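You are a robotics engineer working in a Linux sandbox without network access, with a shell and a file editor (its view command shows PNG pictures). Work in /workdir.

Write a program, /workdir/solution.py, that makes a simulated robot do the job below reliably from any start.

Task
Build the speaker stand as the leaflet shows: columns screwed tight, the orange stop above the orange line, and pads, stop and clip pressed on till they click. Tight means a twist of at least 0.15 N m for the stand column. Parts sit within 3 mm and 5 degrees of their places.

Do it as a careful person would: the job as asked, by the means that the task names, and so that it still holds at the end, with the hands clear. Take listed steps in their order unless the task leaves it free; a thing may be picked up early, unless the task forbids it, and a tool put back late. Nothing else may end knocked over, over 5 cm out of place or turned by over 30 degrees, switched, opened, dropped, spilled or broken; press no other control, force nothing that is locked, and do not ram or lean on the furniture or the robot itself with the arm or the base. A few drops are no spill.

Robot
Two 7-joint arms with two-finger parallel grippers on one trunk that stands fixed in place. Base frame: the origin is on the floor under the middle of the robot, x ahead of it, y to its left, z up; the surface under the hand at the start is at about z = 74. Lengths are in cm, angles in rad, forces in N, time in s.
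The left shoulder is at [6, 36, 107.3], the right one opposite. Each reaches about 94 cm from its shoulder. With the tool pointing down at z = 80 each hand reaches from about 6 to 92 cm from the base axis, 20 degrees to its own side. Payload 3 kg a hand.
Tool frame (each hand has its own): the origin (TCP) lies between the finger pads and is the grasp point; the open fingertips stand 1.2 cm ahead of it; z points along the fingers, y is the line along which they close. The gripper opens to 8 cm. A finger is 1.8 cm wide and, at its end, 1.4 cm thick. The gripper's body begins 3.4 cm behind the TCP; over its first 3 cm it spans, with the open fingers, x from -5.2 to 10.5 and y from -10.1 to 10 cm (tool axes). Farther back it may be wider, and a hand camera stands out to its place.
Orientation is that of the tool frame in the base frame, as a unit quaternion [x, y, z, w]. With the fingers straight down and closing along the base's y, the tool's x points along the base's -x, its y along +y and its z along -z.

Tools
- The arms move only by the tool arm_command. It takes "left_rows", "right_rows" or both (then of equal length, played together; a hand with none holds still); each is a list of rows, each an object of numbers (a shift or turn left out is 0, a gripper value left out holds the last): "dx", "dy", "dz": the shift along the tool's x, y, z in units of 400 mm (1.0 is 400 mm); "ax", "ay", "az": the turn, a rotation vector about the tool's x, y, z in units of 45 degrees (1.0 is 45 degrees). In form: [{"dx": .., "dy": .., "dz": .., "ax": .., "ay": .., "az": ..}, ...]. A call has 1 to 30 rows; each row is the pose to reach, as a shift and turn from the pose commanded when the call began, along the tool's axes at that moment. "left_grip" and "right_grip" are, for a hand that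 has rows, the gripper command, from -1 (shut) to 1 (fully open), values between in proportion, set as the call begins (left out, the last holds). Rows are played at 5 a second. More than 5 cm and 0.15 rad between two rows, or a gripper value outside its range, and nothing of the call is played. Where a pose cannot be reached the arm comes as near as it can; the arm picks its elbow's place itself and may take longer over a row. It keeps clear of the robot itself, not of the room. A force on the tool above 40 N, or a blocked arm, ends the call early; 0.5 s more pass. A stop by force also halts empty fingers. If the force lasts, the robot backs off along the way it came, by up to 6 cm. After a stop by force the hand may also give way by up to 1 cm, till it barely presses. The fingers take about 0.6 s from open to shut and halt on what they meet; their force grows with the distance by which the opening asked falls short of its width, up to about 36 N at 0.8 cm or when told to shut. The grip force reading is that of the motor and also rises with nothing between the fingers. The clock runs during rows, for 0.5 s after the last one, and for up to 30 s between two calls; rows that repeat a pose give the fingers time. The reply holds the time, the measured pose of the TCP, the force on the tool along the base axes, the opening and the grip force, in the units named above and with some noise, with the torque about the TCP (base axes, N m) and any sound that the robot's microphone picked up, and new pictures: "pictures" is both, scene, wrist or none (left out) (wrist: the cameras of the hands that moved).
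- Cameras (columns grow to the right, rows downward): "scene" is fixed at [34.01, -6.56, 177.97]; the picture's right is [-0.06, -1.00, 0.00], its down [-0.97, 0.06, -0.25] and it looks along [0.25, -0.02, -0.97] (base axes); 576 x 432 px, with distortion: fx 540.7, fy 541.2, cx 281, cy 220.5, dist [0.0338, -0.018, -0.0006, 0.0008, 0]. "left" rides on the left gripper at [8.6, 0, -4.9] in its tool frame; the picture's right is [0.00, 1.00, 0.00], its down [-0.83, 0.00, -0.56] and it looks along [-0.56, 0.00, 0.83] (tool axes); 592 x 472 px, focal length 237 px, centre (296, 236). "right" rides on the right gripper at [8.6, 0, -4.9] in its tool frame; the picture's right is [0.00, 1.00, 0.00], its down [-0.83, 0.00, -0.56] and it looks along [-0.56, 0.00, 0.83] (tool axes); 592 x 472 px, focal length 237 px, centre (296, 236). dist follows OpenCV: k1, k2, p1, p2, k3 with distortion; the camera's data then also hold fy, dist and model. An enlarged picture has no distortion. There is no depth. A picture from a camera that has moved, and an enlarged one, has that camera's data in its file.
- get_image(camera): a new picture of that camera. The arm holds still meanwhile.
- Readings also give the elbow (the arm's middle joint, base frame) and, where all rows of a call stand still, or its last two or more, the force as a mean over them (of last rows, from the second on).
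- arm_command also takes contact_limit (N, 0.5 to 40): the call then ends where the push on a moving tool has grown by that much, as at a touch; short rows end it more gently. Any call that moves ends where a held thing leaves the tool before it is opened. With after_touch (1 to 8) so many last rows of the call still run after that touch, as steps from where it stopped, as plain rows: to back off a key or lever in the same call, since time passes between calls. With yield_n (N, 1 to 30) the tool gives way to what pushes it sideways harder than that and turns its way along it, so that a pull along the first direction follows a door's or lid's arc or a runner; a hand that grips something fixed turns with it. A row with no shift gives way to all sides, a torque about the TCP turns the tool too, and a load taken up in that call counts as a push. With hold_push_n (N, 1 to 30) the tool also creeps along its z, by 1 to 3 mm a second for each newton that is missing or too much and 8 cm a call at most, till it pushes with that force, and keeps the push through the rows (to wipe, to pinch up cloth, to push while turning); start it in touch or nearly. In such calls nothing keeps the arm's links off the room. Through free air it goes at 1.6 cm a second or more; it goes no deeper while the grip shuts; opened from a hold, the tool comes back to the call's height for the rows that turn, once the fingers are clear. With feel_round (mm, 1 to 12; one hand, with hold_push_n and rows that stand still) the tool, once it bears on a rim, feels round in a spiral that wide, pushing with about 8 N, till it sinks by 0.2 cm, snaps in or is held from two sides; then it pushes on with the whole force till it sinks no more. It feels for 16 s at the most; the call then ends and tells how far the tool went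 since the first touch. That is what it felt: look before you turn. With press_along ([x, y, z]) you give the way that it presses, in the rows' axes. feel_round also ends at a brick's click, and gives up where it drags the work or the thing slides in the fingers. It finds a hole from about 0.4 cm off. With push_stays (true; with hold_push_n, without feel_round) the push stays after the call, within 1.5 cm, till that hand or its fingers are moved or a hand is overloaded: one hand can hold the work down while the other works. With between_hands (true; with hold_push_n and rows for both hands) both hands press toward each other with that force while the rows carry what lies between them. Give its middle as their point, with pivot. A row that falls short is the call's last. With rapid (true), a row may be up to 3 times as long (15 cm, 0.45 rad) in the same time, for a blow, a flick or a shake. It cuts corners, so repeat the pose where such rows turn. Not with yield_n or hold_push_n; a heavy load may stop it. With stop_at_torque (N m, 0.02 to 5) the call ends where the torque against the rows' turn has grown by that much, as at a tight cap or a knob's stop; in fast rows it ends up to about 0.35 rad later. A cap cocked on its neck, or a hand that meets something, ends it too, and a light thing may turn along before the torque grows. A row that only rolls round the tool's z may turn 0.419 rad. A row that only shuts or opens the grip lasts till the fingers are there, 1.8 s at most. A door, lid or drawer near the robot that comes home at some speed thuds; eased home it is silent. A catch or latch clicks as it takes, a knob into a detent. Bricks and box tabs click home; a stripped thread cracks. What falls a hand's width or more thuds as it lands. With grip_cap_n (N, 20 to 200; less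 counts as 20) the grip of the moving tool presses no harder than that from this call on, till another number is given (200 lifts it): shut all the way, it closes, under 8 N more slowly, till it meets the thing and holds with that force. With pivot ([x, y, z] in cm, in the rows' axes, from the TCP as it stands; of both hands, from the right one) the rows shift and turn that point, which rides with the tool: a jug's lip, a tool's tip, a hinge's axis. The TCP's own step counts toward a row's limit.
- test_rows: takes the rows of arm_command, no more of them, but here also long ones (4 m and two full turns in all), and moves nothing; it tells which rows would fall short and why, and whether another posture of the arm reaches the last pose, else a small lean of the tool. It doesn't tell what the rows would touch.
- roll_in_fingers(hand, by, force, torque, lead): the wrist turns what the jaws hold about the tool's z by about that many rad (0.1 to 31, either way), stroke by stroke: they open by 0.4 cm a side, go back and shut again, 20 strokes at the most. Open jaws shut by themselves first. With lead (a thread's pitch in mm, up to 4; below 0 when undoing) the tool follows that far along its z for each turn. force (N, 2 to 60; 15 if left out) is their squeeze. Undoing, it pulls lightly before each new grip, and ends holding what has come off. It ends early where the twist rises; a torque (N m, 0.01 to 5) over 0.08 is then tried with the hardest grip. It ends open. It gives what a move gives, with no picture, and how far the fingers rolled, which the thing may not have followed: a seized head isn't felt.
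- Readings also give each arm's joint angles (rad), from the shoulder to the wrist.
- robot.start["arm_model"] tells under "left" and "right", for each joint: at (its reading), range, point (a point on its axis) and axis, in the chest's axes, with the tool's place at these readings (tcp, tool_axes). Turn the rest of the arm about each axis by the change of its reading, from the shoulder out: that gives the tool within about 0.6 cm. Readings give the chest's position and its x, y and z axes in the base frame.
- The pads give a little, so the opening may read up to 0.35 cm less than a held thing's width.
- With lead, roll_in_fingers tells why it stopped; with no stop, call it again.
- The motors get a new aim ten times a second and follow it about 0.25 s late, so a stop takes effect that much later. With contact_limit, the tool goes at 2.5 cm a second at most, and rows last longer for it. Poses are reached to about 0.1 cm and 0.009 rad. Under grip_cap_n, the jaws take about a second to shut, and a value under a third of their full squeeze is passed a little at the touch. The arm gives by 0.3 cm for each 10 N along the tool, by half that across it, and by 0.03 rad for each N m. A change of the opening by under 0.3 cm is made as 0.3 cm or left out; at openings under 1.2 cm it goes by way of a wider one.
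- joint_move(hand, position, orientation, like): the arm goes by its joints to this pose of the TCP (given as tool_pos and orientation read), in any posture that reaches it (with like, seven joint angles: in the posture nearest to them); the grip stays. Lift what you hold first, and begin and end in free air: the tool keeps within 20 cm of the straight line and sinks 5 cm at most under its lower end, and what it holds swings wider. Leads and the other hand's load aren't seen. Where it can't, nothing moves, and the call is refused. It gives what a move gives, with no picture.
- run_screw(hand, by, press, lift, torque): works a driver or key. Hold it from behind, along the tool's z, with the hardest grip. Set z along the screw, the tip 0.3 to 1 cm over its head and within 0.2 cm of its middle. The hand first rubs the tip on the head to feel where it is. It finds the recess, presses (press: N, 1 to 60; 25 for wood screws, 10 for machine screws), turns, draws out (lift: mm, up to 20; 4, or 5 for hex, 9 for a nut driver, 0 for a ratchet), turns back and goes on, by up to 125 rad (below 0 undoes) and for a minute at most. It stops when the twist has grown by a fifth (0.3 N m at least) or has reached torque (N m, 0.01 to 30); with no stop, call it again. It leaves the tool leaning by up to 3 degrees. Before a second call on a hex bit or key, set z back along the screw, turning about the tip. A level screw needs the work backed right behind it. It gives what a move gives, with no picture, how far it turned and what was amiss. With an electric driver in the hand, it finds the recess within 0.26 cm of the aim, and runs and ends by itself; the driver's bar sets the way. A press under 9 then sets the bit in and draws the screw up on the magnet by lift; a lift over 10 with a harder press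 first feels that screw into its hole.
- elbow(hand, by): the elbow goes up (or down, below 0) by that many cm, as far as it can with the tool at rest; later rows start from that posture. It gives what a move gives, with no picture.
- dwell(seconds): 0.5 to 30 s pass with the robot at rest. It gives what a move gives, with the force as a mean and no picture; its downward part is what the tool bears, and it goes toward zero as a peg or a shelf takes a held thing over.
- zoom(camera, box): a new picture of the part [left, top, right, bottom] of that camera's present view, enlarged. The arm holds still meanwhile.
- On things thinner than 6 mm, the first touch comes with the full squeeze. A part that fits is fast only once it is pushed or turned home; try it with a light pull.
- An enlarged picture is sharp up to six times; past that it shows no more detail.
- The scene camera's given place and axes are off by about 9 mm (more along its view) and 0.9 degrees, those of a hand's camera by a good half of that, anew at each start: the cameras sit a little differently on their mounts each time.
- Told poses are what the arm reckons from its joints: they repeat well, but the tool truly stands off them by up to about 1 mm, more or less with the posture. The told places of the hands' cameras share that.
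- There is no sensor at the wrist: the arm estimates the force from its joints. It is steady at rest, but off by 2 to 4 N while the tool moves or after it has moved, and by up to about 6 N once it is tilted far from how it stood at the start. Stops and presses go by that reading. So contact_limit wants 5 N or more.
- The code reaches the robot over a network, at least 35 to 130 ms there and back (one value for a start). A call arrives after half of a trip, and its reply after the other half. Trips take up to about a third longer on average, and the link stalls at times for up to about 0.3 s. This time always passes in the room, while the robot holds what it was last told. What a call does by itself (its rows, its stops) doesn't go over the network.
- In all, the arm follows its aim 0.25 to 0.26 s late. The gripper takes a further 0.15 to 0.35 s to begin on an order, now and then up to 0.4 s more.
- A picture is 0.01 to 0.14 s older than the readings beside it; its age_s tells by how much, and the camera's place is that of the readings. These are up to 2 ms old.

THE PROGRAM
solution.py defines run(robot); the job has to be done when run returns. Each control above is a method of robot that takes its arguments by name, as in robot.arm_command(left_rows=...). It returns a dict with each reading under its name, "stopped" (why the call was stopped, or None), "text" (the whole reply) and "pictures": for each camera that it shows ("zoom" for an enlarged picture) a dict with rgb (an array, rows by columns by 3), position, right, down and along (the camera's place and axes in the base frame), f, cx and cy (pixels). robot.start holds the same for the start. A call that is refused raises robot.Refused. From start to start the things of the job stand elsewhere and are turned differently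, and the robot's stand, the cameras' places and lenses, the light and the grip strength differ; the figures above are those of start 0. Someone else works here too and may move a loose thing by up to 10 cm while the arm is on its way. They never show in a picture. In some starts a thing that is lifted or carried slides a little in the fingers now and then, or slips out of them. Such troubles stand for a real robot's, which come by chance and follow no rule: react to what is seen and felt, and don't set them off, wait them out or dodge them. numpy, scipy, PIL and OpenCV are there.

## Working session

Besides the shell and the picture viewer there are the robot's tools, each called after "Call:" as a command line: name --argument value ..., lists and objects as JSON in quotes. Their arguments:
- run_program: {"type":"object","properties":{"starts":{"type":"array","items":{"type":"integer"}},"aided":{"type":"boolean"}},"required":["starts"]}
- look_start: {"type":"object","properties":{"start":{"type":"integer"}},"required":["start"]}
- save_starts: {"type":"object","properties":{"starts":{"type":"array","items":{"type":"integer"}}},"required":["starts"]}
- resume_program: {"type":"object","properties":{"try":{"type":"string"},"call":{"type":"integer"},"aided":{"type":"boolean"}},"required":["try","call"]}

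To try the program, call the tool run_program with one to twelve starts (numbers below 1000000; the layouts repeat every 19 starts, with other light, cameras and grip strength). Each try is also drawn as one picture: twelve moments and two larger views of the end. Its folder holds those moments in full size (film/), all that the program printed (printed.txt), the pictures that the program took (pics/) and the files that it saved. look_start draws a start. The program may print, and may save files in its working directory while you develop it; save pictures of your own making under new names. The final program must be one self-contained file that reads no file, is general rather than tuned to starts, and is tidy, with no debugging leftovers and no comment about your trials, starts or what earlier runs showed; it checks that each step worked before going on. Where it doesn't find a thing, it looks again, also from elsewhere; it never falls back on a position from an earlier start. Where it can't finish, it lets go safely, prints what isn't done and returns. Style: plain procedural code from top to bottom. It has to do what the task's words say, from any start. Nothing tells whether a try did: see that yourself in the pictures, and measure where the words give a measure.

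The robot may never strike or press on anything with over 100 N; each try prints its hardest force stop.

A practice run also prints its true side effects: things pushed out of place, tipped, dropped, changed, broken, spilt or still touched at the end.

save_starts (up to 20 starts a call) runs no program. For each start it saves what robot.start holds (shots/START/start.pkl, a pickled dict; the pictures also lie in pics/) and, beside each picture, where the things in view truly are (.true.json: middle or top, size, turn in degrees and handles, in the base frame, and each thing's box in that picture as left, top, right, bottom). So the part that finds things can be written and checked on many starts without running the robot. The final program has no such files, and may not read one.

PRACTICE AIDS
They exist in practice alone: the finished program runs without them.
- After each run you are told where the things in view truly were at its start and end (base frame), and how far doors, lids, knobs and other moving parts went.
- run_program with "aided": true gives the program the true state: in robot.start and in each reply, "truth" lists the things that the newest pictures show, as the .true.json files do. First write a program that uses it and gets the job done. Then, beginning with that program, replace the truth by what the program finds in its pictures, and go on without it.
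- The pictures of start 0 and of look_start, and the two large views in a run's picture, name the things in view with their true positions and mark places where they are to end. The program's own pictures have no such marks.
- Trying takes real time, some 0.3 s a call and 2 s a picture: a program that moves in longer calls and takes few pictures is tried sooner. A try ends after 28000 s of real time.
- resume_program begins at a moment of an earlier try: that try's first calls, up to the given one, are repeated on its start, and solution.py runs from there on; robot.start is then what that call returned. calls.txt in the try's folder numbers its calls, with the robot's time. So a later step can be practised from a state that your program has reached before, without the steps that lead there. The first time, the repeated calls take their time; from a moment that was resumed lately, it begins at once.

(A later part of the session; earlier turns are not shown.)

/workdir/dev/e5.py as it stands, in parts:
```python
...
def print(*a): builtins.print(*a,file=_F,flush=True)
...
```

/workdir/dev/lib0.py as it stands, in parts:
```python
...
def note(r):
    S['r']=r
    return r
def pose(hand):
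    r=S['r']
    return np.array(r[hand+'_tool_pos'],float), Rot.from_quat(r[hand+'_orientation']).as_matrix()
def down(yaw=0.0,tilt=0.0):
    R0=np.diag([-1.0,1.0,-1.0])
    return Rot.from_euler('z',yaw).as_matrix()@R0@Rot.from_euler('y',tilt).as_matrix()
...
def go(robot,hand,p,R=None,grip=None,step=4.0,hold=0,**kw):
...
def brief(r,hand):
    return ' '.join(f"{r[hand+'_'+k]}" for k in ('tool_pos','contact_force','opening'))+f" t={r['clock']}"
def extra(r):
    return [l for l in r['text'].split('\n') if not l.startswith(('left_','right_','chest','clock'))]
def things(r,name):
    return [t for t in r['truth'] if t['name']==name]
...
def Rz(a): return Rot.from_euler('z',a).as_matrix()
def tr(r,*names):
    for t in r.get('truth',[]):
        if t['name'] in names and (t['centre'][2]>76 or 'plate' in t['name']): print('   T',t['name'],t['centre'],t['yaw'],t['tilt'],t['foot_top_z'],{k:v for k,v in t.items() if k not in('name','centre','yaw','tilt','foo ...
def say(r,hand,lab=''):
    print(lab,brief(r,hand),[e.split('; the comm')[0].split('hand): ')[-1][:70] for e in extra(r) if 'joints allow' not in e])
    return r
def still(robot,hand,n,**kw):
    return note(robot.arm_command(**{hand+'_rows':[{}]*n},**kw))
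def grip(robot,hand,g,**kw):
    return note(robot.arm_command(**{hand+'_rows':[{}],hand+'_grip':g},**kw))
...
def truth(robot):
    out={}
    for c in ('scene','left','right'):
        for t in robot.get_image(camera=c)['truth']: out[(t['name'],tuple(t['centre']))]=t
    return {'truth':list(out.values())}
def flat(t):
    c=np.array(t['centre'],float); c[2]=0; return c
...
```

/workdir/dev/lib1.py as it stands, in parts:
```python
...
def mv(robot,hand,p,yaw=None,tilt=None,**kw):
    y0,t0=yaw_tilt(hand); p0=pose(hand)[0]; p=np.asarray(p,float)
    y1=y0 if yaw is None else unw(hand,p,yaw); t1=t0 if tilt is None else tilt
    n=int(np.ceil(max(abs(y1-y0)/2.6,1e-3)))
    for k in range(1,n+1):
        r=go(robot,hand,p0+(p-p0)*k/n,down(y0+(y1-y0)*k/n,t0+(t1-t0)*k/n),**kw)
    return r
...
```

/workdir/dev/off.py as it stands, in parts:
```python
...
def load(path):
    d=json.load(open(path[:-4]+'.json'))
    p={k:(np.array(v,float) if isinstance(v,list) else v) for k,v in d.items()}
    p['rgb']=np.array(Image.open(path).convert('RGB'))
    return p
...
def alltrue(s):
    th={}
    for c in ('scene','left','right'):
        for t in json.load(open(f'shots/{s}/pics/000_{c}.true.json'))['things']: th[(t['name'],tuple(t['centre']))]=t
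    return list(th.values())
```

View /workdir/start0/pics/000_scene.png

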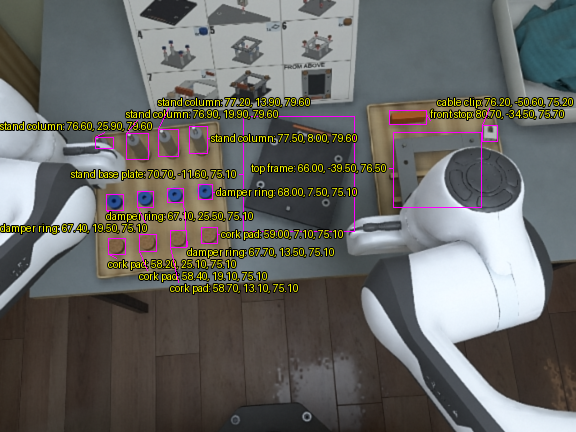

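```bash
cd /workdir; cat runs/010_start2/out.txt | cut -c1-260 | tail -45; ls runs/008_start14; tail -30 runs/008_start14/calls.txt | cut -c1-200; python3 -c "
import sys; sys.path.insert(0,'dev')
from off import *
for s in range(19):
    T=alltrue(s)
    print(s,[(t['name'].split()[-1],t['centre'][:2],round(t['yaw'])) for t in T if t['name'] in('stand base plate','top frame','front stop','cable clip')])
"
```

```text
   carried cable clip open 2.71 rel ([0.17, 0.05, 1.54], -68.0, 89) []
   put [65.92, -11.29, 77.82] [-0.1, 0.9, 0.8] 2.73 t=35.1 ['the force on the tool changed by as much as was asked']
   post [65.9, -11.1, 76.2] -68.0 90 aim [ 65.9 -11.3]
tiltpick [65.47, -11.25, 76.85] [-0.7, 1.1, 1.7] 5.24 t=44.4 []
   gripped cable clip open 2.56 rel ([-0.28, -0.01, 0.71], -68.0, 90) []
   carried cable clip open 2.56 rel ([-0.3, 0.01, 0.68], -157.0, 15) []
   put [65.97, -11.37, 77.61] [2.5, 1.4, 0.3] 2.56 t=54.0 ['the force on the tool changed by as much as was asked']
   post [65.9, -11.2, 76.8] -158.0 0 aim [ 65.9 -11.3]
MOVED front stop [ 76.3 -35.8   0. ] {'name': 'front stop', 'centre': [76.6, -35.5, 75.7], 'size': [7.0, 1.4, 2.6], 'yaw': -91.0, 'tilt': 0, 'foot_top_z': [74.4, 77.0]}
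   gripped front stop open 6.93 rel ([-0.06, -0.02, 0.93], -91.0, 0) []
   lifted front stop open 6.93 rel ([-0.05, -0.03, 0.96], -91.0, 0) []
   away front stop open 6.93 rel ([-0.04, 0.02, 0.96], -91.0, 0) []
   carried front stop open 6.93 rel ([-0.07, 0.07, 1.0], -91.0, 0) []
   put [76.51, -35.43, 76.66] [-0.6, 0.1, 0.6] 6.93 t=80.1 ['the force on the tool changed by as much as was asked']
   post [76.5, -35.6, 75.7] -91.0 0 aim [ 76.6 -35.5]
   gripped top frame open 3.46 rel ([-0.01, -6.8, 0.73], -164.0, 2) []
STOP stopped in row 3 (right hand): the held thing left the tool; the commanded pose is now the measured one
   lifted top frame open 0.0 rel ([0.16, -6.88, 12.54], -164.0, 2) ['stopped in row 3 (right hand): the held thing left the tool; the commanded pose is now the measured one']
   away top frame open 0.0 rel ([11.56, 13.39, 13.77], -164.0, 2) []
   carried top frame open 0.0 rel ([0.14, -6.94, 1.91], -164.0, 2) []
   put [53.27, -50.41, 77.28] [-0.9, 0.2, 1.6] 0.0 t=103.3 ['the force on the tool changed by as much as was asked']
   post [61.3, -48.4, 76.2] -163.0 3 aim [ 53.31 -50.46]
   gripped stand column open 2.35 rel ([0.03, 0.02, 2.29], -89.0, 0) []
   lifted stand column open 2.35 rel ([0.05, -0.01, 2.24], -89.0, 0) []
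   carried stand column open 2.35 rel ([0.05, -0.03, 2.25], -89.0, 0) []
   put [59.71, -5.83, 82.4] [-0.2, 1.4, -0.6] 2.35 t=140.8 ['the force on the tool changed by as much as was asked']
   post [59.7, -5.8, 80.2] -89.0 0 aim [59.68 -5.8 ]
   gripped stand column open 2.33 rel ([0.05, 0.03, 2.27], -89.0, 0) []
STOP stopped in row 1 (left hand): the held thing left the tool; the commanded pose is now the measured one
   lifted stand column open 0.72 rel ([0.21, 0.03, 5.14], -101.0, 0) ['stopped in row 1 (left hand): the held thing left the tool; the commanded pose is now the measured one']
   carried stand column open 0.76 rel ([0.23, 0.06, 4.53], -104.0, 0) []
   put [71.95, 5.53, 84.16] [0.5, 2.1, 3.2] 0.76 t=157.9 ['the force on the tool changed by as much as was asked']
   post [71.7, 5.5, 79.6] -104.0 0 aim [71.8  5.6]
   gripped damper ring open 2.58 rel ([-0.05, -0.02, 0.83], -89.0, 0) []
   lifted damper ring open 2.58 rel ([-0.05, 0.01, 0.87], -89.0, 0) []
   away damper ring open 2.58 rel ([0.0, 0.01, 0.77], -89.0, 0) []
   carried damper ring open 2.58 rel ([-0.06, 0.02, 0.88], -89.0, 0) []
   put [62.19, 11.34, 75.9] [0.6, -0.4, -1.1] 2.58 t=180.3 ['the force on the tool changed by as much as was asked']
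   post [62.2, 11.5, 75.1] -89.0 0 aim [62.2 11.4]
   gripped cork pad open 2.9 rel ([-0.02, -0.03, 0.79], -89.0, 0) []
   lifted cork pad open 2.9 rel ([0.02, -0.0, 0.86], -89.0, 0) []
   away cork pad open 2.86 rel ([-0.01, 0.08, 0.83], -74.0, 0) []
   carried cork pad open 2.86 rel ([0.05, 0.01, 0.79], -74.0, 0) []
   put [53.24, 11.19, 75.88] [-0.8, 0.9, -0.1] 2.86 t=202.7 ['the force on the tool changed by as much as was asked']
   post [53.2, 11.2, 75.1] -75.0 0 aim [53.2 11.2]
calls.txt
film
film.png
pics
printed.txt
solution.py
200 741.9 s arm_command
201 743.2 s arm_command
202 744.9 s arm_command
203 745.9 s arm_command
204 747.3 s arm_command
205 749.9 s arm_command
206 750.8 s arm_command
207 751.6 s arm_command
208 752.9 s arm_command
209 765.1 s arm_command
210 766.1 s arm_command
211 767.2 s arm_command
212 769.8 s arm_command
213 769.9 s get_image
214 770.0 s get_image
215 770.0 s get_image
216 771.3 s arm_command
217 772.1 s arm_command
218 773.1 s arm_command
219 774.7 s arm_command
220 775.7 s arm_command
221 776.5 s arm_command
222 778.2 s arm_command
223 779.0 s arm_command
224 779.8 s arm_command
225 781.1 s arm_command
226 793.7 s arm_command
227 794.9 s arm_command
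228 796.6 s arm_command
229 798.2 s arm_command
0 [('plate', [70.7, -11.6], 70), ('frame', [66.0, -39.5], -90), ('stop', [80.7, -34.5], -90), ('clip', [76.2, -50.6], 80)]
1 [('plate', [45.4, -22.9], 88), ('frame', [49.2, -49.8], -83), ('stop', [63.2, -43.0], -83), ('clip', [63.5, -49.1], 89)]
2 [('plate', [65.9, -11.3], 103), ('frame', [59.2, -48.6], -165), ('stop', [76.3, -35.8], -92), ('clip', [75.3, -51.4], -67)]
3 [('plate', [62.9, -2.1], 67), ('frame', [59.4, -31.3], 142), ('stop', [76.2, -24.2], -90), ('clip', [75.1, -35.9], 47)]
4 [('plate', [53.2, -10.9], -93), ('frame', [51.0, -41.4], -19), ('stop', [65.6, -34.7], -93), ('clip', [64.7, -44.7], -79)]
5 [('plate', [49.8, -15.0], -79), ('frame', [44.9, -47.9], 102), ('stop', [61.1, -40.8], -91), ('clip', [59.2, -53.4], 70)]
6 [('plate', [50.0, -13.2], -82), ('frame', [42.0, -48.9], 136), ('stop', [58.8, -34.1], -85), ('clip', [59.7, -40.1], -161)]
7 [('plate', [56.3, -12.4], 72), ('frame', [51.0, -39.5], -90), ('stop', [65.7, -34.5], -90), ('clip', [67.5, -43.8], -12)]
8 [('plate', [67.0, -17.2], -110), ('frame', [64.5, -46.0], 177), ('stop', [80.4, -39.4], -91), ('clip', [79.5, -52.3], 110)]
9 [('plate', [70.3, -19.7], -85), ('frame', [60.8, -52.8], -97), ('stop', [79.8, -40.7], -92), ('clip', [79.5, -51.7], -92)]
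10 [('plate', [57.1, -15.7], -86), ('frame', [50.0, -45.8], -90), ('stop', [64.8, -40.8], -90), ('clip', [62.6, -51.0], -125)]
11 [('plate', [56.9, -11.1], -72), ('frame', [54.2, -40.4], -88), ('stop', [68.7, -34.8], -88), ('clip', [70.4, -48.8], -169)]
12 [('plate', [48.6, -9.4], -83), ('frame', [46.2, -48.6], -105), ('stop', [63.8, -36.1], -93), ('clip', [63.0, -50.8], -64)]
13 [('plate', [59.6, -18.8], 89), ('frame', [56.4, -52.4], 166), ('stop', [74.7, -38.5], -87), ('clip', [76.7, -47.9], 146)]
14 [('plate', [53.7, -5.9], -85), ('frame', [50.2, -36.2], 85), ('stop', [64.2, -27.8], -86), ('clip', [65.0, -38.8], -86)]
15 [('plate', [53.1, -6.6], -74), ('frame', [49.8, -36.7], 67), ('stop', [65.1, -30.2], -92), ('clip', [65.2, -37.7], 141)]
16 [('plate', [63.8, -6.5], -83), ('frame', [60.8, -34.0], 156), ('stop', [80.5, -28.8], -92), ('clip', [79.1, -38.7], -145)]
17 [('plate', [48.7, -2.0], -118), ('frame', [49.9, -31.2], -109), ('stop', [65.7, -24.5], -90), ('clip', [64.9, -40.2], -151)]
18 [('plate', [64.9, -20.8], -98), ('frame', [59.2, -55.2], -94), ('stop', [74.5, -45.6], -88), ('clip', [73.2, -54.9], 137)]
```

```bash
cd /workdir; cat runs/008_start14/printed.txt | cut -c1-250 | tail -50; python3 -c "
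import pickle
d=pickle.load(open('shots/0/start.pkl','rb'))
print(d.keys()); import pprint; pprint.pprint(d['arm_model'],width=200)
"
```

```text
grip [43.64, 19.03, 75.89] [1.1, 1.6, 0.4] 2.91 t=716.0 []
lift [43.79, 18.98, 78.84] [-0.7, 1.3, 0.2] 2.91 t=717.2 []
   T cork pad [67.0, -10.6, 76.7] -115.0 0 [76.0, 77.4] {}
   T cork pad [61.5, 1.7, 76.1] -97.0 0 [75.4, 76.8] {}
   T cork pad [43.7, 19.0, 89.2] -97.0 0 [88.5, 89.9] {}
over [45.77, -11.33, 90.07] [1.2, 0.6, 0.1] 2.91 t=722.4 ['left hand out of reach, approached as far as the arm can: row 1 (row 1']
   T cork pad [67.0, -10.6, 76.7] -115.0 0 [76.0, 77.4] {}
   T cork pad [61.5, 1.7, 76.1] -97.0 0 [75.4, 76.8] {}
   T cork pad [45.8, -11.3, 89.3] -97.0 0 [88.6, 90.0] {}
[ 46.07056656 -13.25331104   0.        ]
touch [45.77, -11.33, 90.07] [1.2, 0.7, 0.1] 2.91 t=723.2 ['left hand out of reach, approached as far as the arm can: row 1 (row 1']
feel [45.76, -11.3, 82.06] [0.6, 0.5, 1.0] 2.91 t=735.8 []
   T stand base plate [53.7, -5.8, 75.1] -85.0 0 [74.0, 76.2] {}
   T top frame [60.9, -1.8, 76.1] -107.0 0 [75.4, 76.8] {}
   T cork pad [67.0, -10.6, 76.7] -115.0 0 [76.0, 77.4] {}
   T cork pad [61.5, 1.7, 76.1] -97.0 0 [75.4, 76.8] {}
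   T cork pad [45.8, -11.3, 81.3] -97.0 0 [80.6, 82.0] {}
open [45.76, -11.3, 82.06] [0.7, 0.6, 1.0] 4.8 t=736.9 []
at cork pad [42.95, 13.0, 75.9] [0.4, 1.6, 0.6] 4.8 t=743.2 []
grip [43.02, 13.08, 75.94] [0.2, 1.4, 1.0] 2.88 t=744.9 []
lift [42.92, 12.98, 78.88] [0.3, 1.8, -0.5] 2.88 t=745.9 []
   T cork pad [67.0, -10.6, 76.7] -115.0 0 [76.0, 77.4] {}
   T cork pad [61.5, 1.7, 76.1] -97.0 0 [75.4, 76.8] {}
   T cork pad [45.8, -11.3, 76.1] -97.0 0 [75.4, 76.8] {}
   T cork pad [43.1, 12.9, 89.2] -96.0 0 [88.5, 89.9] {}
over [44.96, 0.21, 87.7] [0.9, 0.8, 0.1] 2.88 t=751.6 []
   T cork pad [67.0, -10.6, 76.7] -115.0 0 [76.0, 77.4] {}
   T cork pad [61.5, 1.7, 76.1] -97.0 0 [75.4, 76.8] {}
   T cork pad [45.8, -11.3, 76.1] -97.0 0 [75.4, 76.8] {}
   T cork pad [45.0, 0.2, 86.9] -28.0 0 [86.2, 87.6] {}
[44.89222092  0.21524128  0.        ]
touch [44.81, 0.18, 85.79] [0.0, 1.0, 1.3] 2.88 t=752.9 []
feel [45.39, 0.47, 80.26] [1.8, 2.5, 0.2] 2.88 t=765.1 ['the left tool went since the first touch: [0.5, 0.29, 0.01]', 'stops so far: 1, the hardest at 51 N', 'the force on the tool passed its limit at 51 N (the readings are from ']
   T stand base plate [53.7, -5.8, 75.1] -85.0 0 [74.0, 76.2] {}
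   T top frame [60.9, -1.8, 76.1] -107.0 0 [75.4, 76.8] {}
   T cork pad [67.0, -10.6, 76.7] -115.0 0 [76.0, 77.4] {}
   T cork pad [61.5, 1.7, 76.1] -97.0 0 [75.4, 76.8] {}
   T cork pad [45.8, -11.3, 76.1] -97.0 0 [75.4, 76.8] {}
   T cork pad [45.5, 0.5, 79.5] -27.0 1 [78.7, 80.2] {}
open [45.39, 0.46, 80.26] [1.7, 2.6, 0.2] 4.8 t=766.1 ['stops so far: 1, the hardest at 51 N']
at front stop [51.53, -26.34, 97.69] [-0.3, 0.2, 0.6] 4.77 t=773.1 ['right hand out of reach, approached as far as the arm can: row 1 (row ', 'stops so far: 1, the hardest at 51 N']
grip [51.53, -26.34, 97.7] [-0.2, 0.2, 0.5] 0.0 t=774.7 ['stops so far: 1, the hardest at 51 N']
lift [52.14, -26.18, 96.51] [0.0, -0.2, 0.6] 0.0 t=775.7 ['right hand out of reach, approached as far as the arm can: row 2 (row ', 'stops so far: 1, the hardest at 51 N']
over [44.76, -6.66, 88.3] [0.2, -0.4, -0.3] 0.0 t=779.8 ['stops so far: 1, the hardest at 51 N']
[44.78405745 -6.5800439   0.        ]
touch [44.78, -6.52, 86.39] [1.1, -0.4, 1.6] 0.0 t=781.1 ['stops so far: 1, the hardest at 51 N']
feel [44.77, -6.58, 78.42] [1.0, 0.3, 0.3] 0.0 t=793.7 ['stops so far: 1, the hardest at 51 N']
   T stand base plate [53.7, -5.8, 75.1] -85.0 0 [74.0, 76.2] {}
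   T top frame [60.9, -1.8, 76.1] -107.0 0 [75.4, 76.8] {}
open [44.77, -6.58, 78.42] [1.0, 0.3, 0.3] 4.8 t=794.9 ['stops so far: 1, the hardest at 51 N']
dict_keys(['stopped', 'text', 'clock', 'left_tool_pos', 'left_orientation', 'left_contact_force', 'left_ft_torque', 'left_opening', 'left_finger_force', 'left_joint angles', 'left_elbow', 'right_tool_pos', 'right_orientation', 'right_contact_force', 'right_ft_torque', 'right_opening', 'right_finger_force', 'right_joint angles', 'right_elbow', 'chest position', 'chest axes', 'pictures', 'arm_model'])
{'left': {'at': [0.09407, 0.15568, 0.10332, 2.0635, -0.02059, 0.92171, 0.20612],
          'axis': [[0.0, 0.0, -1.0], [0.0939, 0.9956, 0.0], [-0.1544, 0.0146, -0.9879], [0.1947, 0.9807, -0.016], [-0.7804, 0.1648, 0.6032], [0.207, 0.9783, 0.0005], [-0.0015, -0.0002, 1.0]],
          'point': [[6.0, 36.0, 0.0], [6.0, 36.0, 0.0], [10.88, 35.54, 31.22], [18.87, 33.93, 29.94], [53.74, 26.74, 13.36], [53.74, 26.74, 13.36], [62.36, 24.92, 2.67]],
          'range': [[-2.86234, 2.86234], [-1.72788, 1.72788], [-2.86234, 2.86234], [0.10472, 3.03687], [-2.86234, 2.86234], [-0.57596, 3.12414], [-3.64774, 2.07694]],
          'slides': [False, False, False, False, False, False, False],
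          'tcp': [62.38, 24.92, -7.33],
          'tool_axes': [[-1.0, 0.0023, -0.0015], [0.0023, 1.0, 0.0002], [0.0015, 0.0002, -1.0]]},
 'right': {'at': [0.09879, -0.25412, 0.13544, 2.49181, 0.04363, 0.90216, 0.20298],
           'axis': [[0.0, 0.0, 1.0], [-0.0986, 0.9951, 0.0], [-0.2502, -0.0248, 0.9679], [-0.2277, 0.9731, -0.0339], [0.7685, 0.1582, -0.6199], [-0.2014, 0.9795, 0.0003], [0.0, 0.0003, -1.0]],
           'point': [[6.0, -36.0, 0.0], [6.0, -36.0, 0.0], [-1.9, -36.78, 30.59], [5.86, -34.89, 32.64], [40.3, -27.44, 15.3], [40.3, -27.44, 15.3], [48.92, -25.66, 4.6]],
           'range': [[-2.86234, 2.86234], [-1.72788, 1.72788], [-2.86234, 2.86234], [0.10472, 3.03687], [-2.86234, 2.86234], [-0.57596, 3.12414], [-3.64774, 2.07694]],
           'slides': [False, False, False, False, False, False, False],
           'tcp': [48.92, -25.66, -5.4],
           'tool_axes': [[-1.0, 0.0001, 0.0], [0.0001, 1.0, 0.0003], [0.0, 0.0003, -1.0]]}}
```

```bash
cd /workdir; cat > dev/e6.py <<'EOF'
def pick(robot,H,c,z,yaw,up=92,g=0.2):
    p=pose(H)[0]
    if p[2]<up-1: mv(robot,H,[p[0],p[1],up])
    mv(robot,H,c+[0,0,up],yaw,0,grip=g); mv(robot,H,c+[0,0,z+2]); mv(robot,H,c+[0,0,z],contact_limit=12)
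    say(grip(robot,H,-1),H,'grip'); mv(robot,H,c+[0,0,z+3],step=1.5); mv(robot,H,c+[0,0,up])
def hold(robot,H,h,yaw,tilt):
    mv(robot,H,h+[0,0,92],yaw,tilt,grip=-1); mv(robot,H,h+[0,0,87.5]); 
    say(mv(robot,H,h+[0,0,84.5],contact_limit=6),H,'holdtouch')
    say(still(robot,H,10,hold_push_n=12,push_stays=True,press_along=list(map(float,pose(H)[1].T@[0,0,-1]))),H,'hold')
def run(robot):
    r=note(robot.dwell(seconds=0.5))
    mv(robot,'right',[50,-35,100],1.57,0)
    T=truth(robot)
    t=things(T,'top frame')[0]; f=flat(t); Rf=Rz(np.radians(t['yaw'])); print(t)
    pads=sorted([flat(t) for t in things(T,'cork pad')],key=lambda c:-c[1])
    st=lambda a,b: f+Rf@[a*6.76,b*8.25,0]
    hold(robot,'right',st(1,0),1.57,-0.5)
    H='left'
    for k,(s,off) in enumerate(((st(-1,1),0),(st(-1,-1),0.12))):
        pick(robot,H,pads[k],75.9,0)
        s=s+[off,0,0]
        mv(robot,H,s+[0,0,92],-1.57); mv(robot,H,s+[0,0,88]); r=say(mv(robot,H,s+[0,0,87.2],pictures='both'),H,'over'); tr(r,'cork pad','top frame'); print(s)
        for z in np.arange(86.8,85.0,-0.15):
            r=go(robot,H,s+[0,0,z],down(-1.57),hold=3); print(round(z,2),brief(r,H),r['right_contact_force'],r['right_tool_pos'],[e for e in extra(r) if 'heard' in e or 'stopped' in e])
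            if 'snap' in r['text'] or r[H+'_contact_force'][2]>28: break
        say(grip(robot,H,0.2),H,'open'); r=mv(robot,H,s+[0,0,92],pictures='both'); tr(r,'cork pad','top frame')
    pick(robot,H,pads[2],75.9,0)
    p=pose('right')[0]; mv(robot,'right',p+[0,0,6]); mv(robot,'right',[45,-45,100],1.0,0)
    s=st(1,1); mv(robot,H,s+[0,0,92],0); mv(robot,H,s+[0,0,88]); r=say(mv(robot,H,s+[0,0,87.2],pictures='both'),H,'over'); tr(r,'cork pad','top frame'); print(s)
    for z in np.arange(86.8,86.0,-0.15):
        r=go(robot,H,s+[0,0,z],down(0),hold=3,pictures='wrist'); print(round(z,2),brief(r,H),[e for e in extra(r) if 'heard' in e or 'stopped' in e]); tr(r,'top frame')
    say(grip(robot,H,0.2),H,'open'); r=mv(robot,H,s+[0,0,92],pictures='both'); tr(r,'cork pad','top frame')
EOF
cat dev/lib0.py dev/lib1.py dev/e6.py > solution.py
```

```text
(no output)
```

Call:
resume_program --try "008_start14" --call 155 --aided true

```text
start 14: the program ran to its end; ended at 740 s after 65 calls; force stops 3, the hardest at 64 N; side effects: none; picture: runs/011_start14/film.png
truly, at the start (base frame, cm): stand base plate middle [53.7, -5.9, 75.1], turned -85.0 degrees; top frame middle [50.2, -36.2, 76.5], turned 85.0 degrees; damper ring middle [53.9, 29.9, 75.1], turned -96.0 degrees; damper ring middle [53.3, 24.0, 75.1], turned -96.0 degrees; damper ring middle [52.6, 18.0, 75.1], turned -96.0 degrees; damper ring middle [51.9, 12.0, 75.1], turned -96.0 degrees; stand column middle [63.4, 28.9, 79.6], turned -96.0 degrees; cork pad middle [45.0, 30.9, 75.1], turned -96.0 degrees; stand column middle [62.7, 22.9, 79.6], turned -96.0 degrees; cork pad middle [44.3, 25.0, 75.1], turned -96.0 degrees; stand column middle [62.0, 17.0, 79.6], turned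 -96.0 degrees; cork pad middle [43.6, 19.0, 75.1], turned -96.0 degrees; stand column middle [61.4, 11.0, 79.6], turned -96.0 degrees; cork pad middle [43.0, 13.0, 75.1], turned -96.0 degrees; front stop middle [64.2, -27.8, 75.7], turned -86.0 degrees; cable clip middle [65.0, -38.8, 75.8], turned -86.0 degrees
truly, at the end (base frame, cm): stand base plate middle [53.7, -5.5, 75.1], turned -83.0 degrees; top frame middle [53.7, -5.5, 84.5], turned -84.0 degrees; damper ring middle [49.7, -12.7, 83.1], turned -99.0 degrees; damper ring middle [57.7, 1.8, 83.1], turned -94.0 degrees; damper ring middle [48.2, 0.7, 83.1], turned -39.0 degrees; stand column middle [48.2, 0.7, 79.7], turned -95.0 degrees; cork pad middle [61.3, 1.6, 85.6], turned 174.0 degrees; stand column middle [57.7, 1.8, 79.7], turned -95.0 degrees; cork pad middle [45.1, -0.5, 85.6], turned 174.0 degrees; stand column middle [49.7, -12.7, 79.7], turned -94.0 degrees; cork pad middle [62.7, -11.7, 85.6], turned -98.0 degrees; stand column middle [59.2, -11.6, 79.7], turned -96.0 degrees; cork pad middle [43.1, 13.0, 75.1], turned -96.0 degrees; front stop middle [64.2, -27.8, 75.7], turned -86.0 degrees; cable clip middle [61.8, -4.5, 76.8], turned -83.0 degrees; speaker stand leaflet middle [83.3, -0.5, 87.3], turned -83.0 degrees
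92  0.21524128  0.        ]
86.8 [45.05, 0.25, 86.74] [0.1, -0.5, 0.7] 2.91 t=698.5 [2.2, -0.7, 0.3] [54.28, -12.6, 85.96] []
86.65 [45.06, 0.25, 86.74] [0.1, -0.5, 0.7] 2.91 t=699.9 [2.2, -0.7, 0.3] [54.28, -12.6, 85.96] []
86.5 [44.92, 0.19, 86.56] [0.5, 0.5, 2.9] 2.91 t=701.2 [2.4, -0.4, 0.4] [54.27, -12.6, 85.96] []
86.35 [45.06, 0.19, 86.55] [-2.4, 0.6, 7.5] 2.91 t=702.6 [2.3, -0.4, 0.4] [54.26, -12.6, 85.96] []
86.2 [45.01, 0.17, 86.51] [-2.5, 0.6, 14.5] 2.88 t=704.0 [1.9, -0.3, 3.1] [54.24, -12.6, 86.05] []
86.05 [45.06, 0.1, 86.45] [-5.3, 0.0, 24.1] 2.91 t=705.3 [0.8, -0.8, 5.3] [54.24, -12.6, 86.13] []
85.9 [45.07, 0.08, 86.35] [-3.9, -0.6, 33.1] 2.91 t=706.7 [-0.1, -1.0, 7.9] [54.26, -12.58, 86.27] []
open [45.16, 0.06, 86.47] [0.3, -0.2, -0.6] 4.8 t=708.7 ['stops so far: 3, the hardest at 64 N']
   T top frame [53.7, -5.4, 84.5] -84.0 0 [83.8, 85.2] {}
   T cork pad [61.4, 1.6, 85.6] 174.0 23 [84.2, 87.0] {}
   T cork pad [45.1, -0.4, 85.6] 173.0 23 [84.1, 87.1] {}
grip [43.59, 18.99, 75.83] [0.0, 1.6, 1.5] 2.88 t=718.3 ['stops so far: 3, the hardest at 64 N']
over [62.51, -11.81, 87.17] [0.7, 0.4, 1.2] 2.88 t=728.3 ['stops so far: 3, the hardest at 64 N']
   T top frame [53.7, -5.4, 84.5] -84.0 0 [83.8, 85.2] {}
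   T cork pad [61.4, 1.6, 85.6] 174.0 23 [84.2, 87.0] {}
   T cork pad [45.1, -0.4, 85.6] 174.0 23 [84.2, 87.1] {}
   T cork pad [62.6, -11.8, 86.4] -97.0 0 [85.7, 87.1] {}
[ 62.50777908 -11.81524128   0.        ]
86.8 [62.55, -11.81, 86.77] [0.8, 0.8, 0.2] 2.88 t=729.7 []
   T top frame [53.7, -5.4, 84.5] -84.0 0 [83.8, 85.2] {}
86.65 [62.43, -11.79, 86.68] [0.6, 0.6, 0.8] 2.88 t=731.0 []
   T top frame [53.7, -5.4, 84.5] -84.0 0 [83.8, 85.2] {}
86.5 [62.51, -11.81, 86.53] [0.9, 1.6, 2.9] 2.88 t=732.4 []
   T top frame [53.7, -5.4, 84.5] -84.0 0 [83.8, 85.2] {}
86.35 [62.52, -11.82, 86.52] [0.4, 1.9, 5.1] 2.88 t=733.8 []
   T top frame [53.7, -5.4, 84.5] -84.0 0 [83.8, 85.2] {}
86.2 [62.58, -11.85, 86.5] [-0.2, 2.9, 9.5] 2.88 t=735.2 []
   T top frame [53.7, -5.5, 84.6] -84.0 1 [83.7, 85.4] {}
86.05 [62.62, -11.89, 86.3] [2.9, 2.9, 14.0] 2.88 t=736.6 []
   T top frame [53.8, -5.5, 85.1] -84.0 6 [83.4, 86.9] {}
open [62.55, -11.94, 86.53] [-0.1, 2.1, 0.9] 4.77 t=738.6 ['stops so far: 3, the hardest at 64 N']
   T top frame [53.7, -5.5, 84.5] -84.0 0 [83.8, 85.2] {}
   T cork pad [61.3, 1.6, 85.6] 174.0 23 [84.2, 87.0] {}
   T cork pad [45.1, -0.5, 85.6] 174.0 22 [84.2, 87.0] {}
   T cork pad [62.7, -11.7, 85.6] -98.0 22 [84.2, 87.0] {}
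```

```bash
cd /workdir; cut -c1-330 runs/011_start14/printed.txt | head -45; ls runs/011_start14/pics
```

```text
{'name': 'top frame', 'centre': [53.7, -5.8, 84.5], 'size': [17.0, 20.0, 1.4], 'yaw': -85.0, 'tilt': 0, 'foot_top_z': [83.8, 85.2]}
STOP stopped in row 1 (right hand): the force on the tool passed its limit at 40 N (the readings are from after the stop); the commanded pose is now the measured one
holdtouch [54.26, -12.6, 85.96] [1.5, -0.6, -1.6] 0.99 t=654.0 ['stops so far: 1, the hardest at 40 N', 'the force on the tool passed its limit at 40 N (the readings are from ']
hold [54.39, -12.6, 85.96] [0.2, -2.4, 12.0] 0.03 t=656.6 ['stops so far: 1, the hardest at 40 N']
STOP stopped in row 1 (left hand): the force on the tool passed its limit at 40 N (the readings are from after the stop); the commanded pose is now the measured one
grip [44.98, 31.02, 76.59] [0.6, 2.1, 0.1] 2.85 t=661.7 ['stops so far: 3, the hardest at 64 N', 'the force on the tool passed its limit at 64 N (the readings are from ']
over [61.28, 1.64, 87.3] [-0.2, -0.8, 4.0] 2.85 t=669.0 ['stops so far: 3, the hardest at 64 N']
   T top frame [53.7, -5.5, 84.5] -84.0 0 [83.8, 85.2] {}
   T cork pad [61.2, 1.5, 85.8] 173.0 1 [85.1, 86.5] {}
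[61.32943344  1.65331104  0.        ]
86.8 [61.31, 1.63, 87.22] [-1.7, 0.0, 11.6] 2.85 t=670.4 [1.6, -1.2, 0.5] [54.29, -12.59, 86.05] []
86.65 [61.37, 1.4, 87.03] [-0.5, -3.0, 17.6] 2.85 t=671.7 [1.9, -1.0, 1.2] [54.29, -12.59, 86.07] []
86.5 [61.38, 1.42, 86.93] [-1.8, -5.7, 25.5] 2.85 t=673.1 [2.5, -0.7, 2.6] [54.29, -12.59, 86.13] []
86.35 [61.37, 1.61, 86.31] [-1.0, -5.9, 24.3] 2.88 t=674.5 [2.5, -0.7, 3.6] [54.31, -12.57, 86.17] []
86.2 [61.34, 1.68, 86.31] [-2.4, -5.4, 25.9] 2.88 t=675.8 [2.8, -0.2, 3.7] [54.31, -12.57, 86.18] []
86.05 [61.34, 1.7, 86.3] [-3.9, -3.2, 31.3] 2.88 t=677.2 [3.0, -0.3, 3.9] [54.28, -12.56, 86.19] []
open [61.36, 1.71, 86.43] [0.0, 0.6, 0.5] 4.8 t=679.7 ['stops so far: 3, the hardest at 64 N']
   T top frame [53.7, -5.4, 84.5] -84.0 0 [83.8, 85.2] {}
   T cork pad [61.4, 1.6, 85.6] 174.0 23 [84.2, 87.0] {}
grip [44.22, 25.01, 75.87] [1.0, 0.8, 0.6] 2.91 t=689.5 ['stops so far: 3, the hardest at 64 N']
over [44.98, 0.17, 87.25] [0.7, 0.6, 0.2] 2.91 t=697.1 ['stops so far: 3, the hardest at 64 N']
   T top frame [53.7, -5.4, 84.5] -84.0 0 [83.8, 85.2] {}
   T cork pad [61.4, 1.6, 85.6] 174.0 23 [84.2, 87.0] {}
   T cork pad [45.0, 0.0, 86.5] 173.0 0 [85.8, 87.2] {}
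[45.01222092  0.21524128  0.        ]
86.8 [45.05, 0.25, 86.74] [0.1, -0.5, 0.7] 2.91 t=698.5 [2.2, -0.7, 0.3] [54.28, -12.6, 85.96] []
86.65 [45.06, 0.25, 86.74] [0.1, -0.5, 0.7] 2.91 t=699.9 [2.2, -0.7, 0.3] [54.28, -12.6, 85.96] []
86.5 [44.92, 0.19, 86.56] [0.5, 0.5, 2.9] 2.91 t=701.2 [2.4, -0.4, 0.4] [54.27, -12.6, 85.96] []
86.35 [45.06, 0.19, 86.55] [-2.4, 0.6, 7.5] 2.91 t=702.6 [2.3, -0.4, 0.4] [54.26, -12.6, 85.96] []
86.2 [45.01, 0.17, 86.51] [-2.5, 0.6, 14.5] 2.88 t=704.0 [1.9, -0.3, 3.1] [54.24, -12.6, 86.05] []
86.05 [45.06, 0.1, 86.45] [-5.3, 0.0, 24.1] 2.91 t=705.3 [0.8, -0.8, 5.3] [54.24, -12.6, 86.13] []
85.9 [45.07, 0.08, 86.35] [-3.9, -0.6, 33.1] 2.91 t=706.7 [-0.1, -1.0, 7.9] [54.26, -12.58, 86.27] []
open [45.16, 0.06, 86.47] [0.3, -0.2, -0.6] 4.8 t=708.7 ['stops so far: 3, the hardest at 64 N']
   T top frame [53.7, -5.4, 84.5] -84.0 0 [83.8, 85.2] {}
   T cork pad [61.4, 1.6, 85.6] 174.0 23 [84.2, 87.0] {}
   T cork pad [45.1, -0.4, 85.6] 173.0 23 [84.1, 87.1] {}
grip [43.59, 18.99, 75.83] [0.0, 1.6, 1.5] 2.88 t=718.3 ['stops so far: 3, the hardest at 64 N']
over [62.51, -11.81, 87.17] [0.7, 0.4, 1.2] 2.88 t=728.3 ['stops so far: 3, the hardest at 64 N']
   T top frame [53.7, -5.4, 84.5] -84.0 0 [83.8, 85.2] {}
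   T cork pad [61.4, 1.6, 85.6] 174.0 23 [84.2, 87.0] {}
   T cork pad [45.1, -0.4, 85.6] 174.0 23 [84.2, 87.1] {}
   T cork pad [62.6, -11.8, 86.4] -97.0 0 [85.7, 87.1] {}
[ 62.50777908 -11.81524128   0.        ]
86.8 [62.55, -11.81, 86.77] [0.8, 0.8, 0.2] 2.88 t=729.7 []
   T top frame [53.7, -5.4, 84.5] -84.0 0 [83.8, 85.2] {}
178_right.json
178_right.png
181_scene.json
181_scene.png
182_left.json
182_left.png
183_right.json
183_right.png
196_left.json
196_left.png
196_scene.json
196_scene.png
204_left.json
204_left.png
204_scene.json
204_scene.png
214_left.json
214_left.png
214_scene.json
214_scene.png
223_left.json
223_left.png
223_scene.json
223_scene.png
235_left.json
235_left.png
235_scene.json
235_scene.png
236_left.json
236_left.png
237_left.json
237_left.png
238_left.json
238_left.png
239_left.json
239_left.png
240_left.json
240_left.png
241_left.json
241_left.png
243_left.json
243_left.png
243_scene.json
243_scene.png
```

View /workdir/runs/011_start14/film.png

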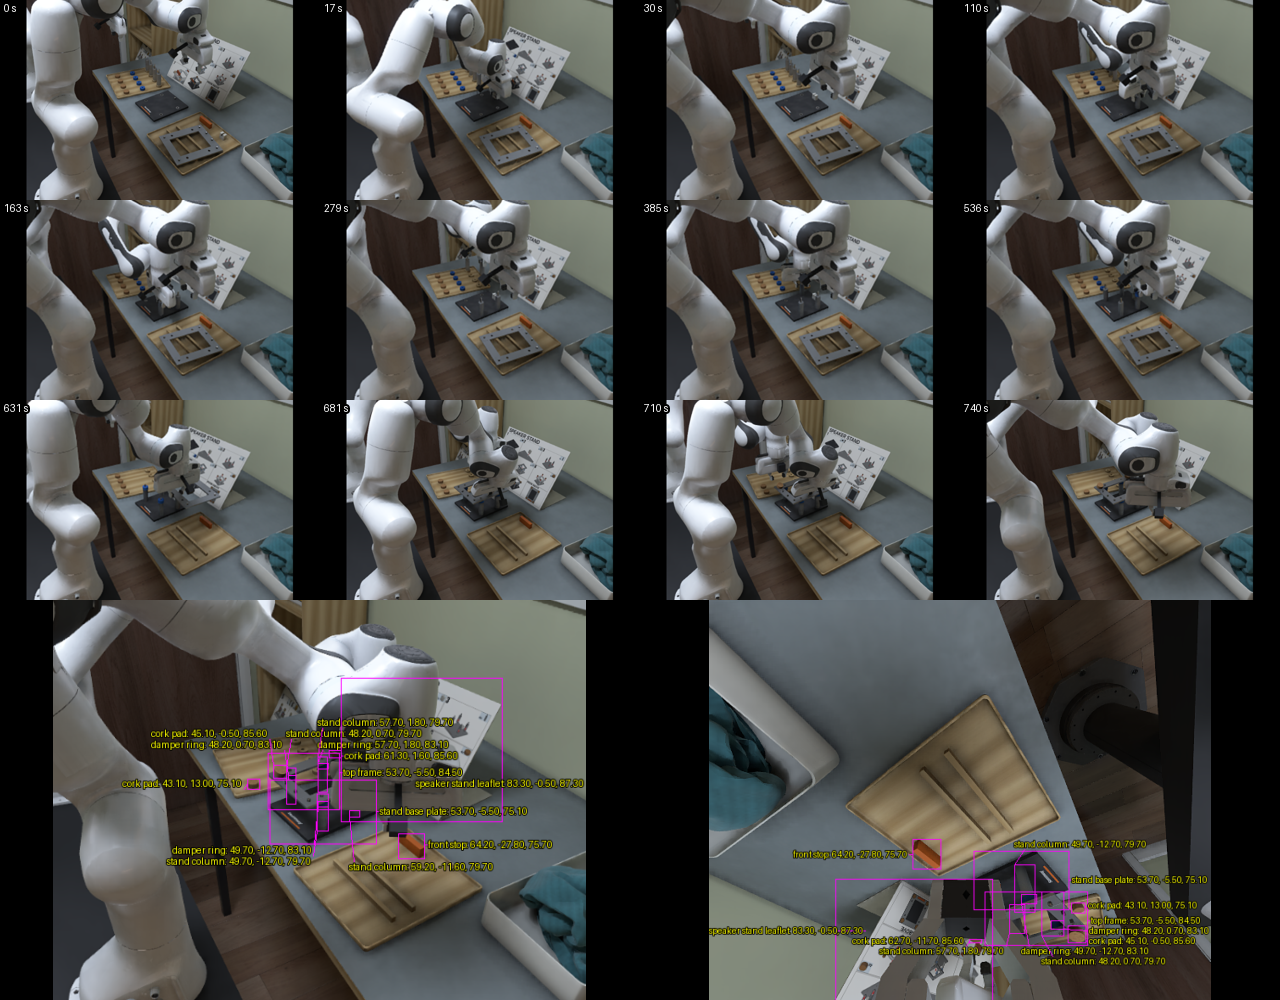

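```bash
cd /workdir; cat > dev/e6.py <<'EOF'
def pick(robot,H,c,z,yaw,up=92,g=0.0):
    p=pose(H)[0]
    if p[2]<up-1: mv(robot,H,[p[0],p[1],up])
    mv(robot,H,c+[0,0,up],yaw,0,grip=g); mv(robot,H,c+[0,0,z+2]); mv(robot,H,c+[0,0,z],contact_limit=10,step=0.3)
    say(grip(robot,H,-1),H,'grip'); mv(robot,H,c+[0,0,z+3],step=1.5); mv(robot,H,c+[0,0,up])
def hold(robot,H,h,yaw,tilt):
    mv(robot,H,h+[0,0,92],yaw,tilt,grip=-1); mv(robot,H,h+[0,0,86.6]); 
    say(mv(robot,H,h+[0,0,85.0],contact_limit=6,step=0.15),H,'holdtouch')
    say(still(robot,H,5,hold_push_n=12,push_stays=True,press_along=list(map(float,pose(H)[1].T@[0,0,-1]))),H,'hold')
def over(robot,H,a,b,yaw,off):
    r=robot.get_image(camera=H); t=things(r,'top frame')[0]; s=flat(t)+Rz(np.radians(t['yaw']))@[a*6.76,b*8.25,0]+[off,0,0]
    mv(robot,H,s+[0,0,92],yaw); mv(robot,H,s+[0,0,88]); r=say(mv(robot,H,s+[0,0,87.2],pictures='wrist'),H,'over'); print(s.round(2), [t['centre'] for t in things(r,'cork pad') if t['centre'][2]>86])
    return s
def run(robot):
    r=note(robot.dwell(seconds=0.5))
    mv(robot,'right',[50,-35,100],1.57,0)
    T=truth(robot)
    t=things(T,'top frame')[0]; f=flat(t); Rf=Rz(np.radians(t['yaw']))
    pads=sorted([flat(t) for t in things(T,'cork pad')],key=lambda c:c[1])
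    st=lambda a,b: f+Rf@[a*6.76,b*8.25,0]
    hold(robot,'right',st(1,0),1.57,-0.2)
    H='left'
    for k,(ab,off) in enumerate((((-1,1),0),((-1,-1),0.12))):
        pick(robot,H,pads[k],75.9,0)
        s=over(robot,H,*ab,-1.57,off)
        for z in np.arange(86.7,84.9,-0.15):
            r=go(robot,H,s+[0,0,z],down(-1.57),hold=3); print(round(z,2),r[H+'_tool_pos'],r[H+'_contact_force'],r['right_contact_force'][2],r['right_tool_pos'][2],[e for e in extra(r) if 'heard' in e or 'stopped' in e])
            if 'snap' in r['text'] or r[H+'_contact_force'][2]>26: break
        say(grip(robot,H,0.2),H,'open'); r=mv(robot,H,s+[0,0,92],pictures='wrist'); tr(r,'cork pad','top frame')
    pick(robot,H,pads[2],75.9,0)
    p=pose('right')[0]; mv(robot,'right',p+[0,0,6]); mv(robot,'right',[45,-45,100],1.0,0)
    mv(robot,H,f+[-5,5,95],0); s=over(robot,H,1,1,0,0)
    for z in np.arange(86.7,85.0,-0.15):
        r=go(robot,H,s+[0,0,z],down(0),hold=3); print(round(z,2),r[H+'_tool_pos'],r[H+'_contact_force'],[e for e in extra(r) if 'heard' in e or 'stopped' in e])
        if 'snap' in r['text'] or r[H+'_contact_force'][2]>4: break
    say(grip(robot,H,0.2),H,'open'); r=mv(robot,H,s+[0,0,92],pictures='wrist'); tr(r,'cork pad','top frame')
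EOF
cat dev/lib0.py dev/lib1.py dev/e6.py > solution.py
```

```text
(no output)
```

Call:
resume_program --try "008_start14" --call 155 --aided true

```text
start 14: the program ran to its end; ended at 746 s after 72 calls; force stops 0; side effects: none; picture: runs/012_start14/film.png
truly, at the start (base frame, cm): stand base plate middle [53.7, -5.9, 75.1], turned -85.0 degrees; top frame middle [50.2, -36.2, 76.5], turned 85.0 degrees; damper ring middle [53.9, 29.9, 75.1], turned -96.0 degrees; damper ring middle [53.3, 24.0, 75.1], turned -96.0 degrees; damper ring middle [52.6, 18.0, 75.1], turned -96.0 degrees; damper ring middle [51.9, 12.0, 75.1], turned -96.0 degrees; stand column middle [63.4, 28.9, 79.6], turned -96.0 degrees; cork pad middle [45.0, 30.9, 75.1], turned -96.0 degrees; stand column middle [62.7, 22.9, 79.6], turned -96.0 degrees; cork pad middle [44.3, 25.0, 75.1], turned -96.0 degrees; stand column middle [62.0, 17.0, 79.6], turned -96.0 degrees; cork pad middle [43.6, 19.0, 75.1], turned -96.0 degrees; stand column middle [61.4, 11.0, 79.6], turned -96.0 degrees; cork pad middle [43.0, 13.0, 75.1], turned -96.0 degrees; front stop middle [64.2, -27.8, 75.7], turned -86.0 degrees; cable clip middle [65.0, -38.8, 75.8], turned -86.0 degrees
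truly, at the end (base frame, cm): stand base plate middle [53.6, -5.8, 75.1], turned -84.0 degrees; top frame middle [53.7, -5.7, 84.5], turned -84.0 degrees; damper ring middle [49.6, -13.0, 83.1], turned -95.0 degrees; damper ring middle [57.7, 1.4, 83.1], turned -97.0 degrees; damper ring middle [48.2, 0.5, 83.1], turned -44.0 degrees; stand column middle [48.1, 0.5, 79.7], turned -96.0 degrees; cork pad middle [45.0, 30.9, 75.1], turned -96.0 degrees; stand column middle [57.7, 1.4, 79.7], turned -96.0 degrees; cork pad middle [62.6, -11.6, 85.2], turned -96.0 degrees; stand column middle [49.5, -13.0, 79.7], turned -91.0 degrees; cork pad middle [45.1, -0.2, 85.6], turned 174.0 degrees; stand column middle [59.0, -12.0, 79.7], turned -95.0 degrees; cork pad middle [61.2, 1.8, 85.1], turned 174.0 degrees; front stop middle [64.2, -27.8, 75.7], turned -86.0 degrees; cable clip middle [61.7, -4.9, 76.8], turned -84.0 degrees; speaker stand leaflet middle [83.3, -0.5, 87.3], turned -83.0 degrees
t=654.9 ['the force on the tool changed by as much as was asked']
hold [54.34, -12.57, 85.81] [-0.3, -2.3, 12.7] 0.0 t=656.4 []
grip [43.01, 13.04, 75.94] [0.3, 1.5, 0.4] 2.91 t=663.0 []
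over [61.3, 1.73, 87.2] [0.6, 1.0, 0.3] 2.91 t=670.3 []
[61.33  1.65  0.  ] [[61.3, 1.7, 86.4]]
86.7 [61.39, 1.69, 86.74] [1.2, 0.6, 0.6] 12.5 85.81 []
86.55 [61.34, 1.61, 86.56] [1.8, 0.9, 0.3] 12.6 85.81 []
86.4 [61.35, 1.64, 86.35] [3.2, 1.9, 0.9] 12.6 85.81 []
86.25 [61.31, 1.67, 86.32] [4.1, 1.3, 1.6] 12.7 85.81 []
86.1 [61.36, 1.67, 86.05] [2.5, 1.5, 3.0] 12.6 85.81 []
85.95 [61.35, 1.67, 86.05] [2.3, 0.7, 4.6] 12.5 85.81 []
85.8 [61.37, 1.63, 86.03] [1.7, 4.1, 10.9] 12.1 85.81 []
85.65 [61.37, 1.63, 86.02] [1.9, 4.3, 16.0] 12.2 85.81 []
85.5 [61.39, 1.66, 85.9] [0.6, 4.4, 23.2] 11.8 85.81 ['heard: snap']
open [61.8, 1.7, 85.93] [10.6, -1.1, 2.0] 4.64 t=684.3 []
   T top frame [53.6, -5.7, 84.5] -84.0 0 [83.8, 85.2] {}
   T cork pad [61.2, 1.8, 85.1] 174.0 0 [84.4, 85.8] {}
grip [43.63, 19.06, 75.89] [1.3, -0.1, 1.5] 2.91 t=693.7 []
over [44.95, 0.17, 87.21] [0.2, 0.8, 1.4] 2.91 t=701.4 []
[44.91  0.16  0.  ] [[44.9, 0.1, 86.4]]
86.7 [44.91, 0.15, 86.71] [1.1, 0.9, 0.7] 11.8 85.81 []
86.55 [44.92, 0.16, 86.59] [0.8, 0.2, 1.8] 11.8 85.81 []
86.4 [44.91, 0.15, 86.59] [0.4, 1.4, 6.0] 11.8 85.81 []
86.25 [44.94, 0.11, 86.59] [-0.9, 2.5, 13.5] 11.4 85.81 []
86.1 [44.96, 0.07, 86.52] [-2.1, 2.6, 25.3] 11.2 85.81 []
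85.95 [45.0, 0.04, 86.47] [-3.4, 2.4, 37.2] 11.5 85.85 []
open [45.01, -0.02, 86.5] [0.0, -0.6, 0.9] 4.8 t=711.8 []
   T top frame [53.7, -5.7, 84.5] -84.0 0 [83.8, 85.2] {}
   T cork pad [45.2, -0.2, 85.6] 174.0 23 [84.2, 87.0] {}
   T cork pad [61.2, 1.8, 85.1] 174.0 0 [84.4, 85.8] {}
grip [44.24, 25.03, 75.94] [-0.1, 0.4, 0.7] 2.91 t=721.2 []
over [62.55, -11.59, 87.24] [0.4, 0.1, 1.3] 2.91 t=733.4 []
[ 62.61 -11.56   0.  ] [[62.6, -11.6, 86.4]]
86.7 [62.67, -11.6, 86.66] [-0.5, 1.0, 0.9] []
86.55 [62.58, -11.49, 86.62] [0.5, -0.5, 1.0] []
86.4 [62.56, -11.58, 86.31] [-2.5, 1.3, 1.4] []
86.25 [62.57, -11.59, 86.3] [-3.6, 0.8, 1.5] []
86.1 [62.57, -11.61, 86.11] [-3.7, 0.7, 1.5] []
85.95 [62.57, -11.6, 86.06] [-4.9, 0.2, 3.9] []
85.8 [62.58, -11.6, 86.05] [-6.1, 1.3, 7.8] []
open [62.57, -11.59, 86.07] [0.0, 1.0, -0.1] 4.8 t=745.0 []
   T top frame [53.7, -5.7, 84.5] -84.0 0 [83.8, 85.2] {}
   T cork pad [62.6, -11.6, 85.2] -96.0 0 [84.5, 85.9] {}
   T cork pad [45.1, -0.2, 85.6] 174.0 23 [84.2, 87.1] {}
   T cork pad [61.2, 1.8, 85.1] 174.0 0 [84.4, 85.8] {}
```

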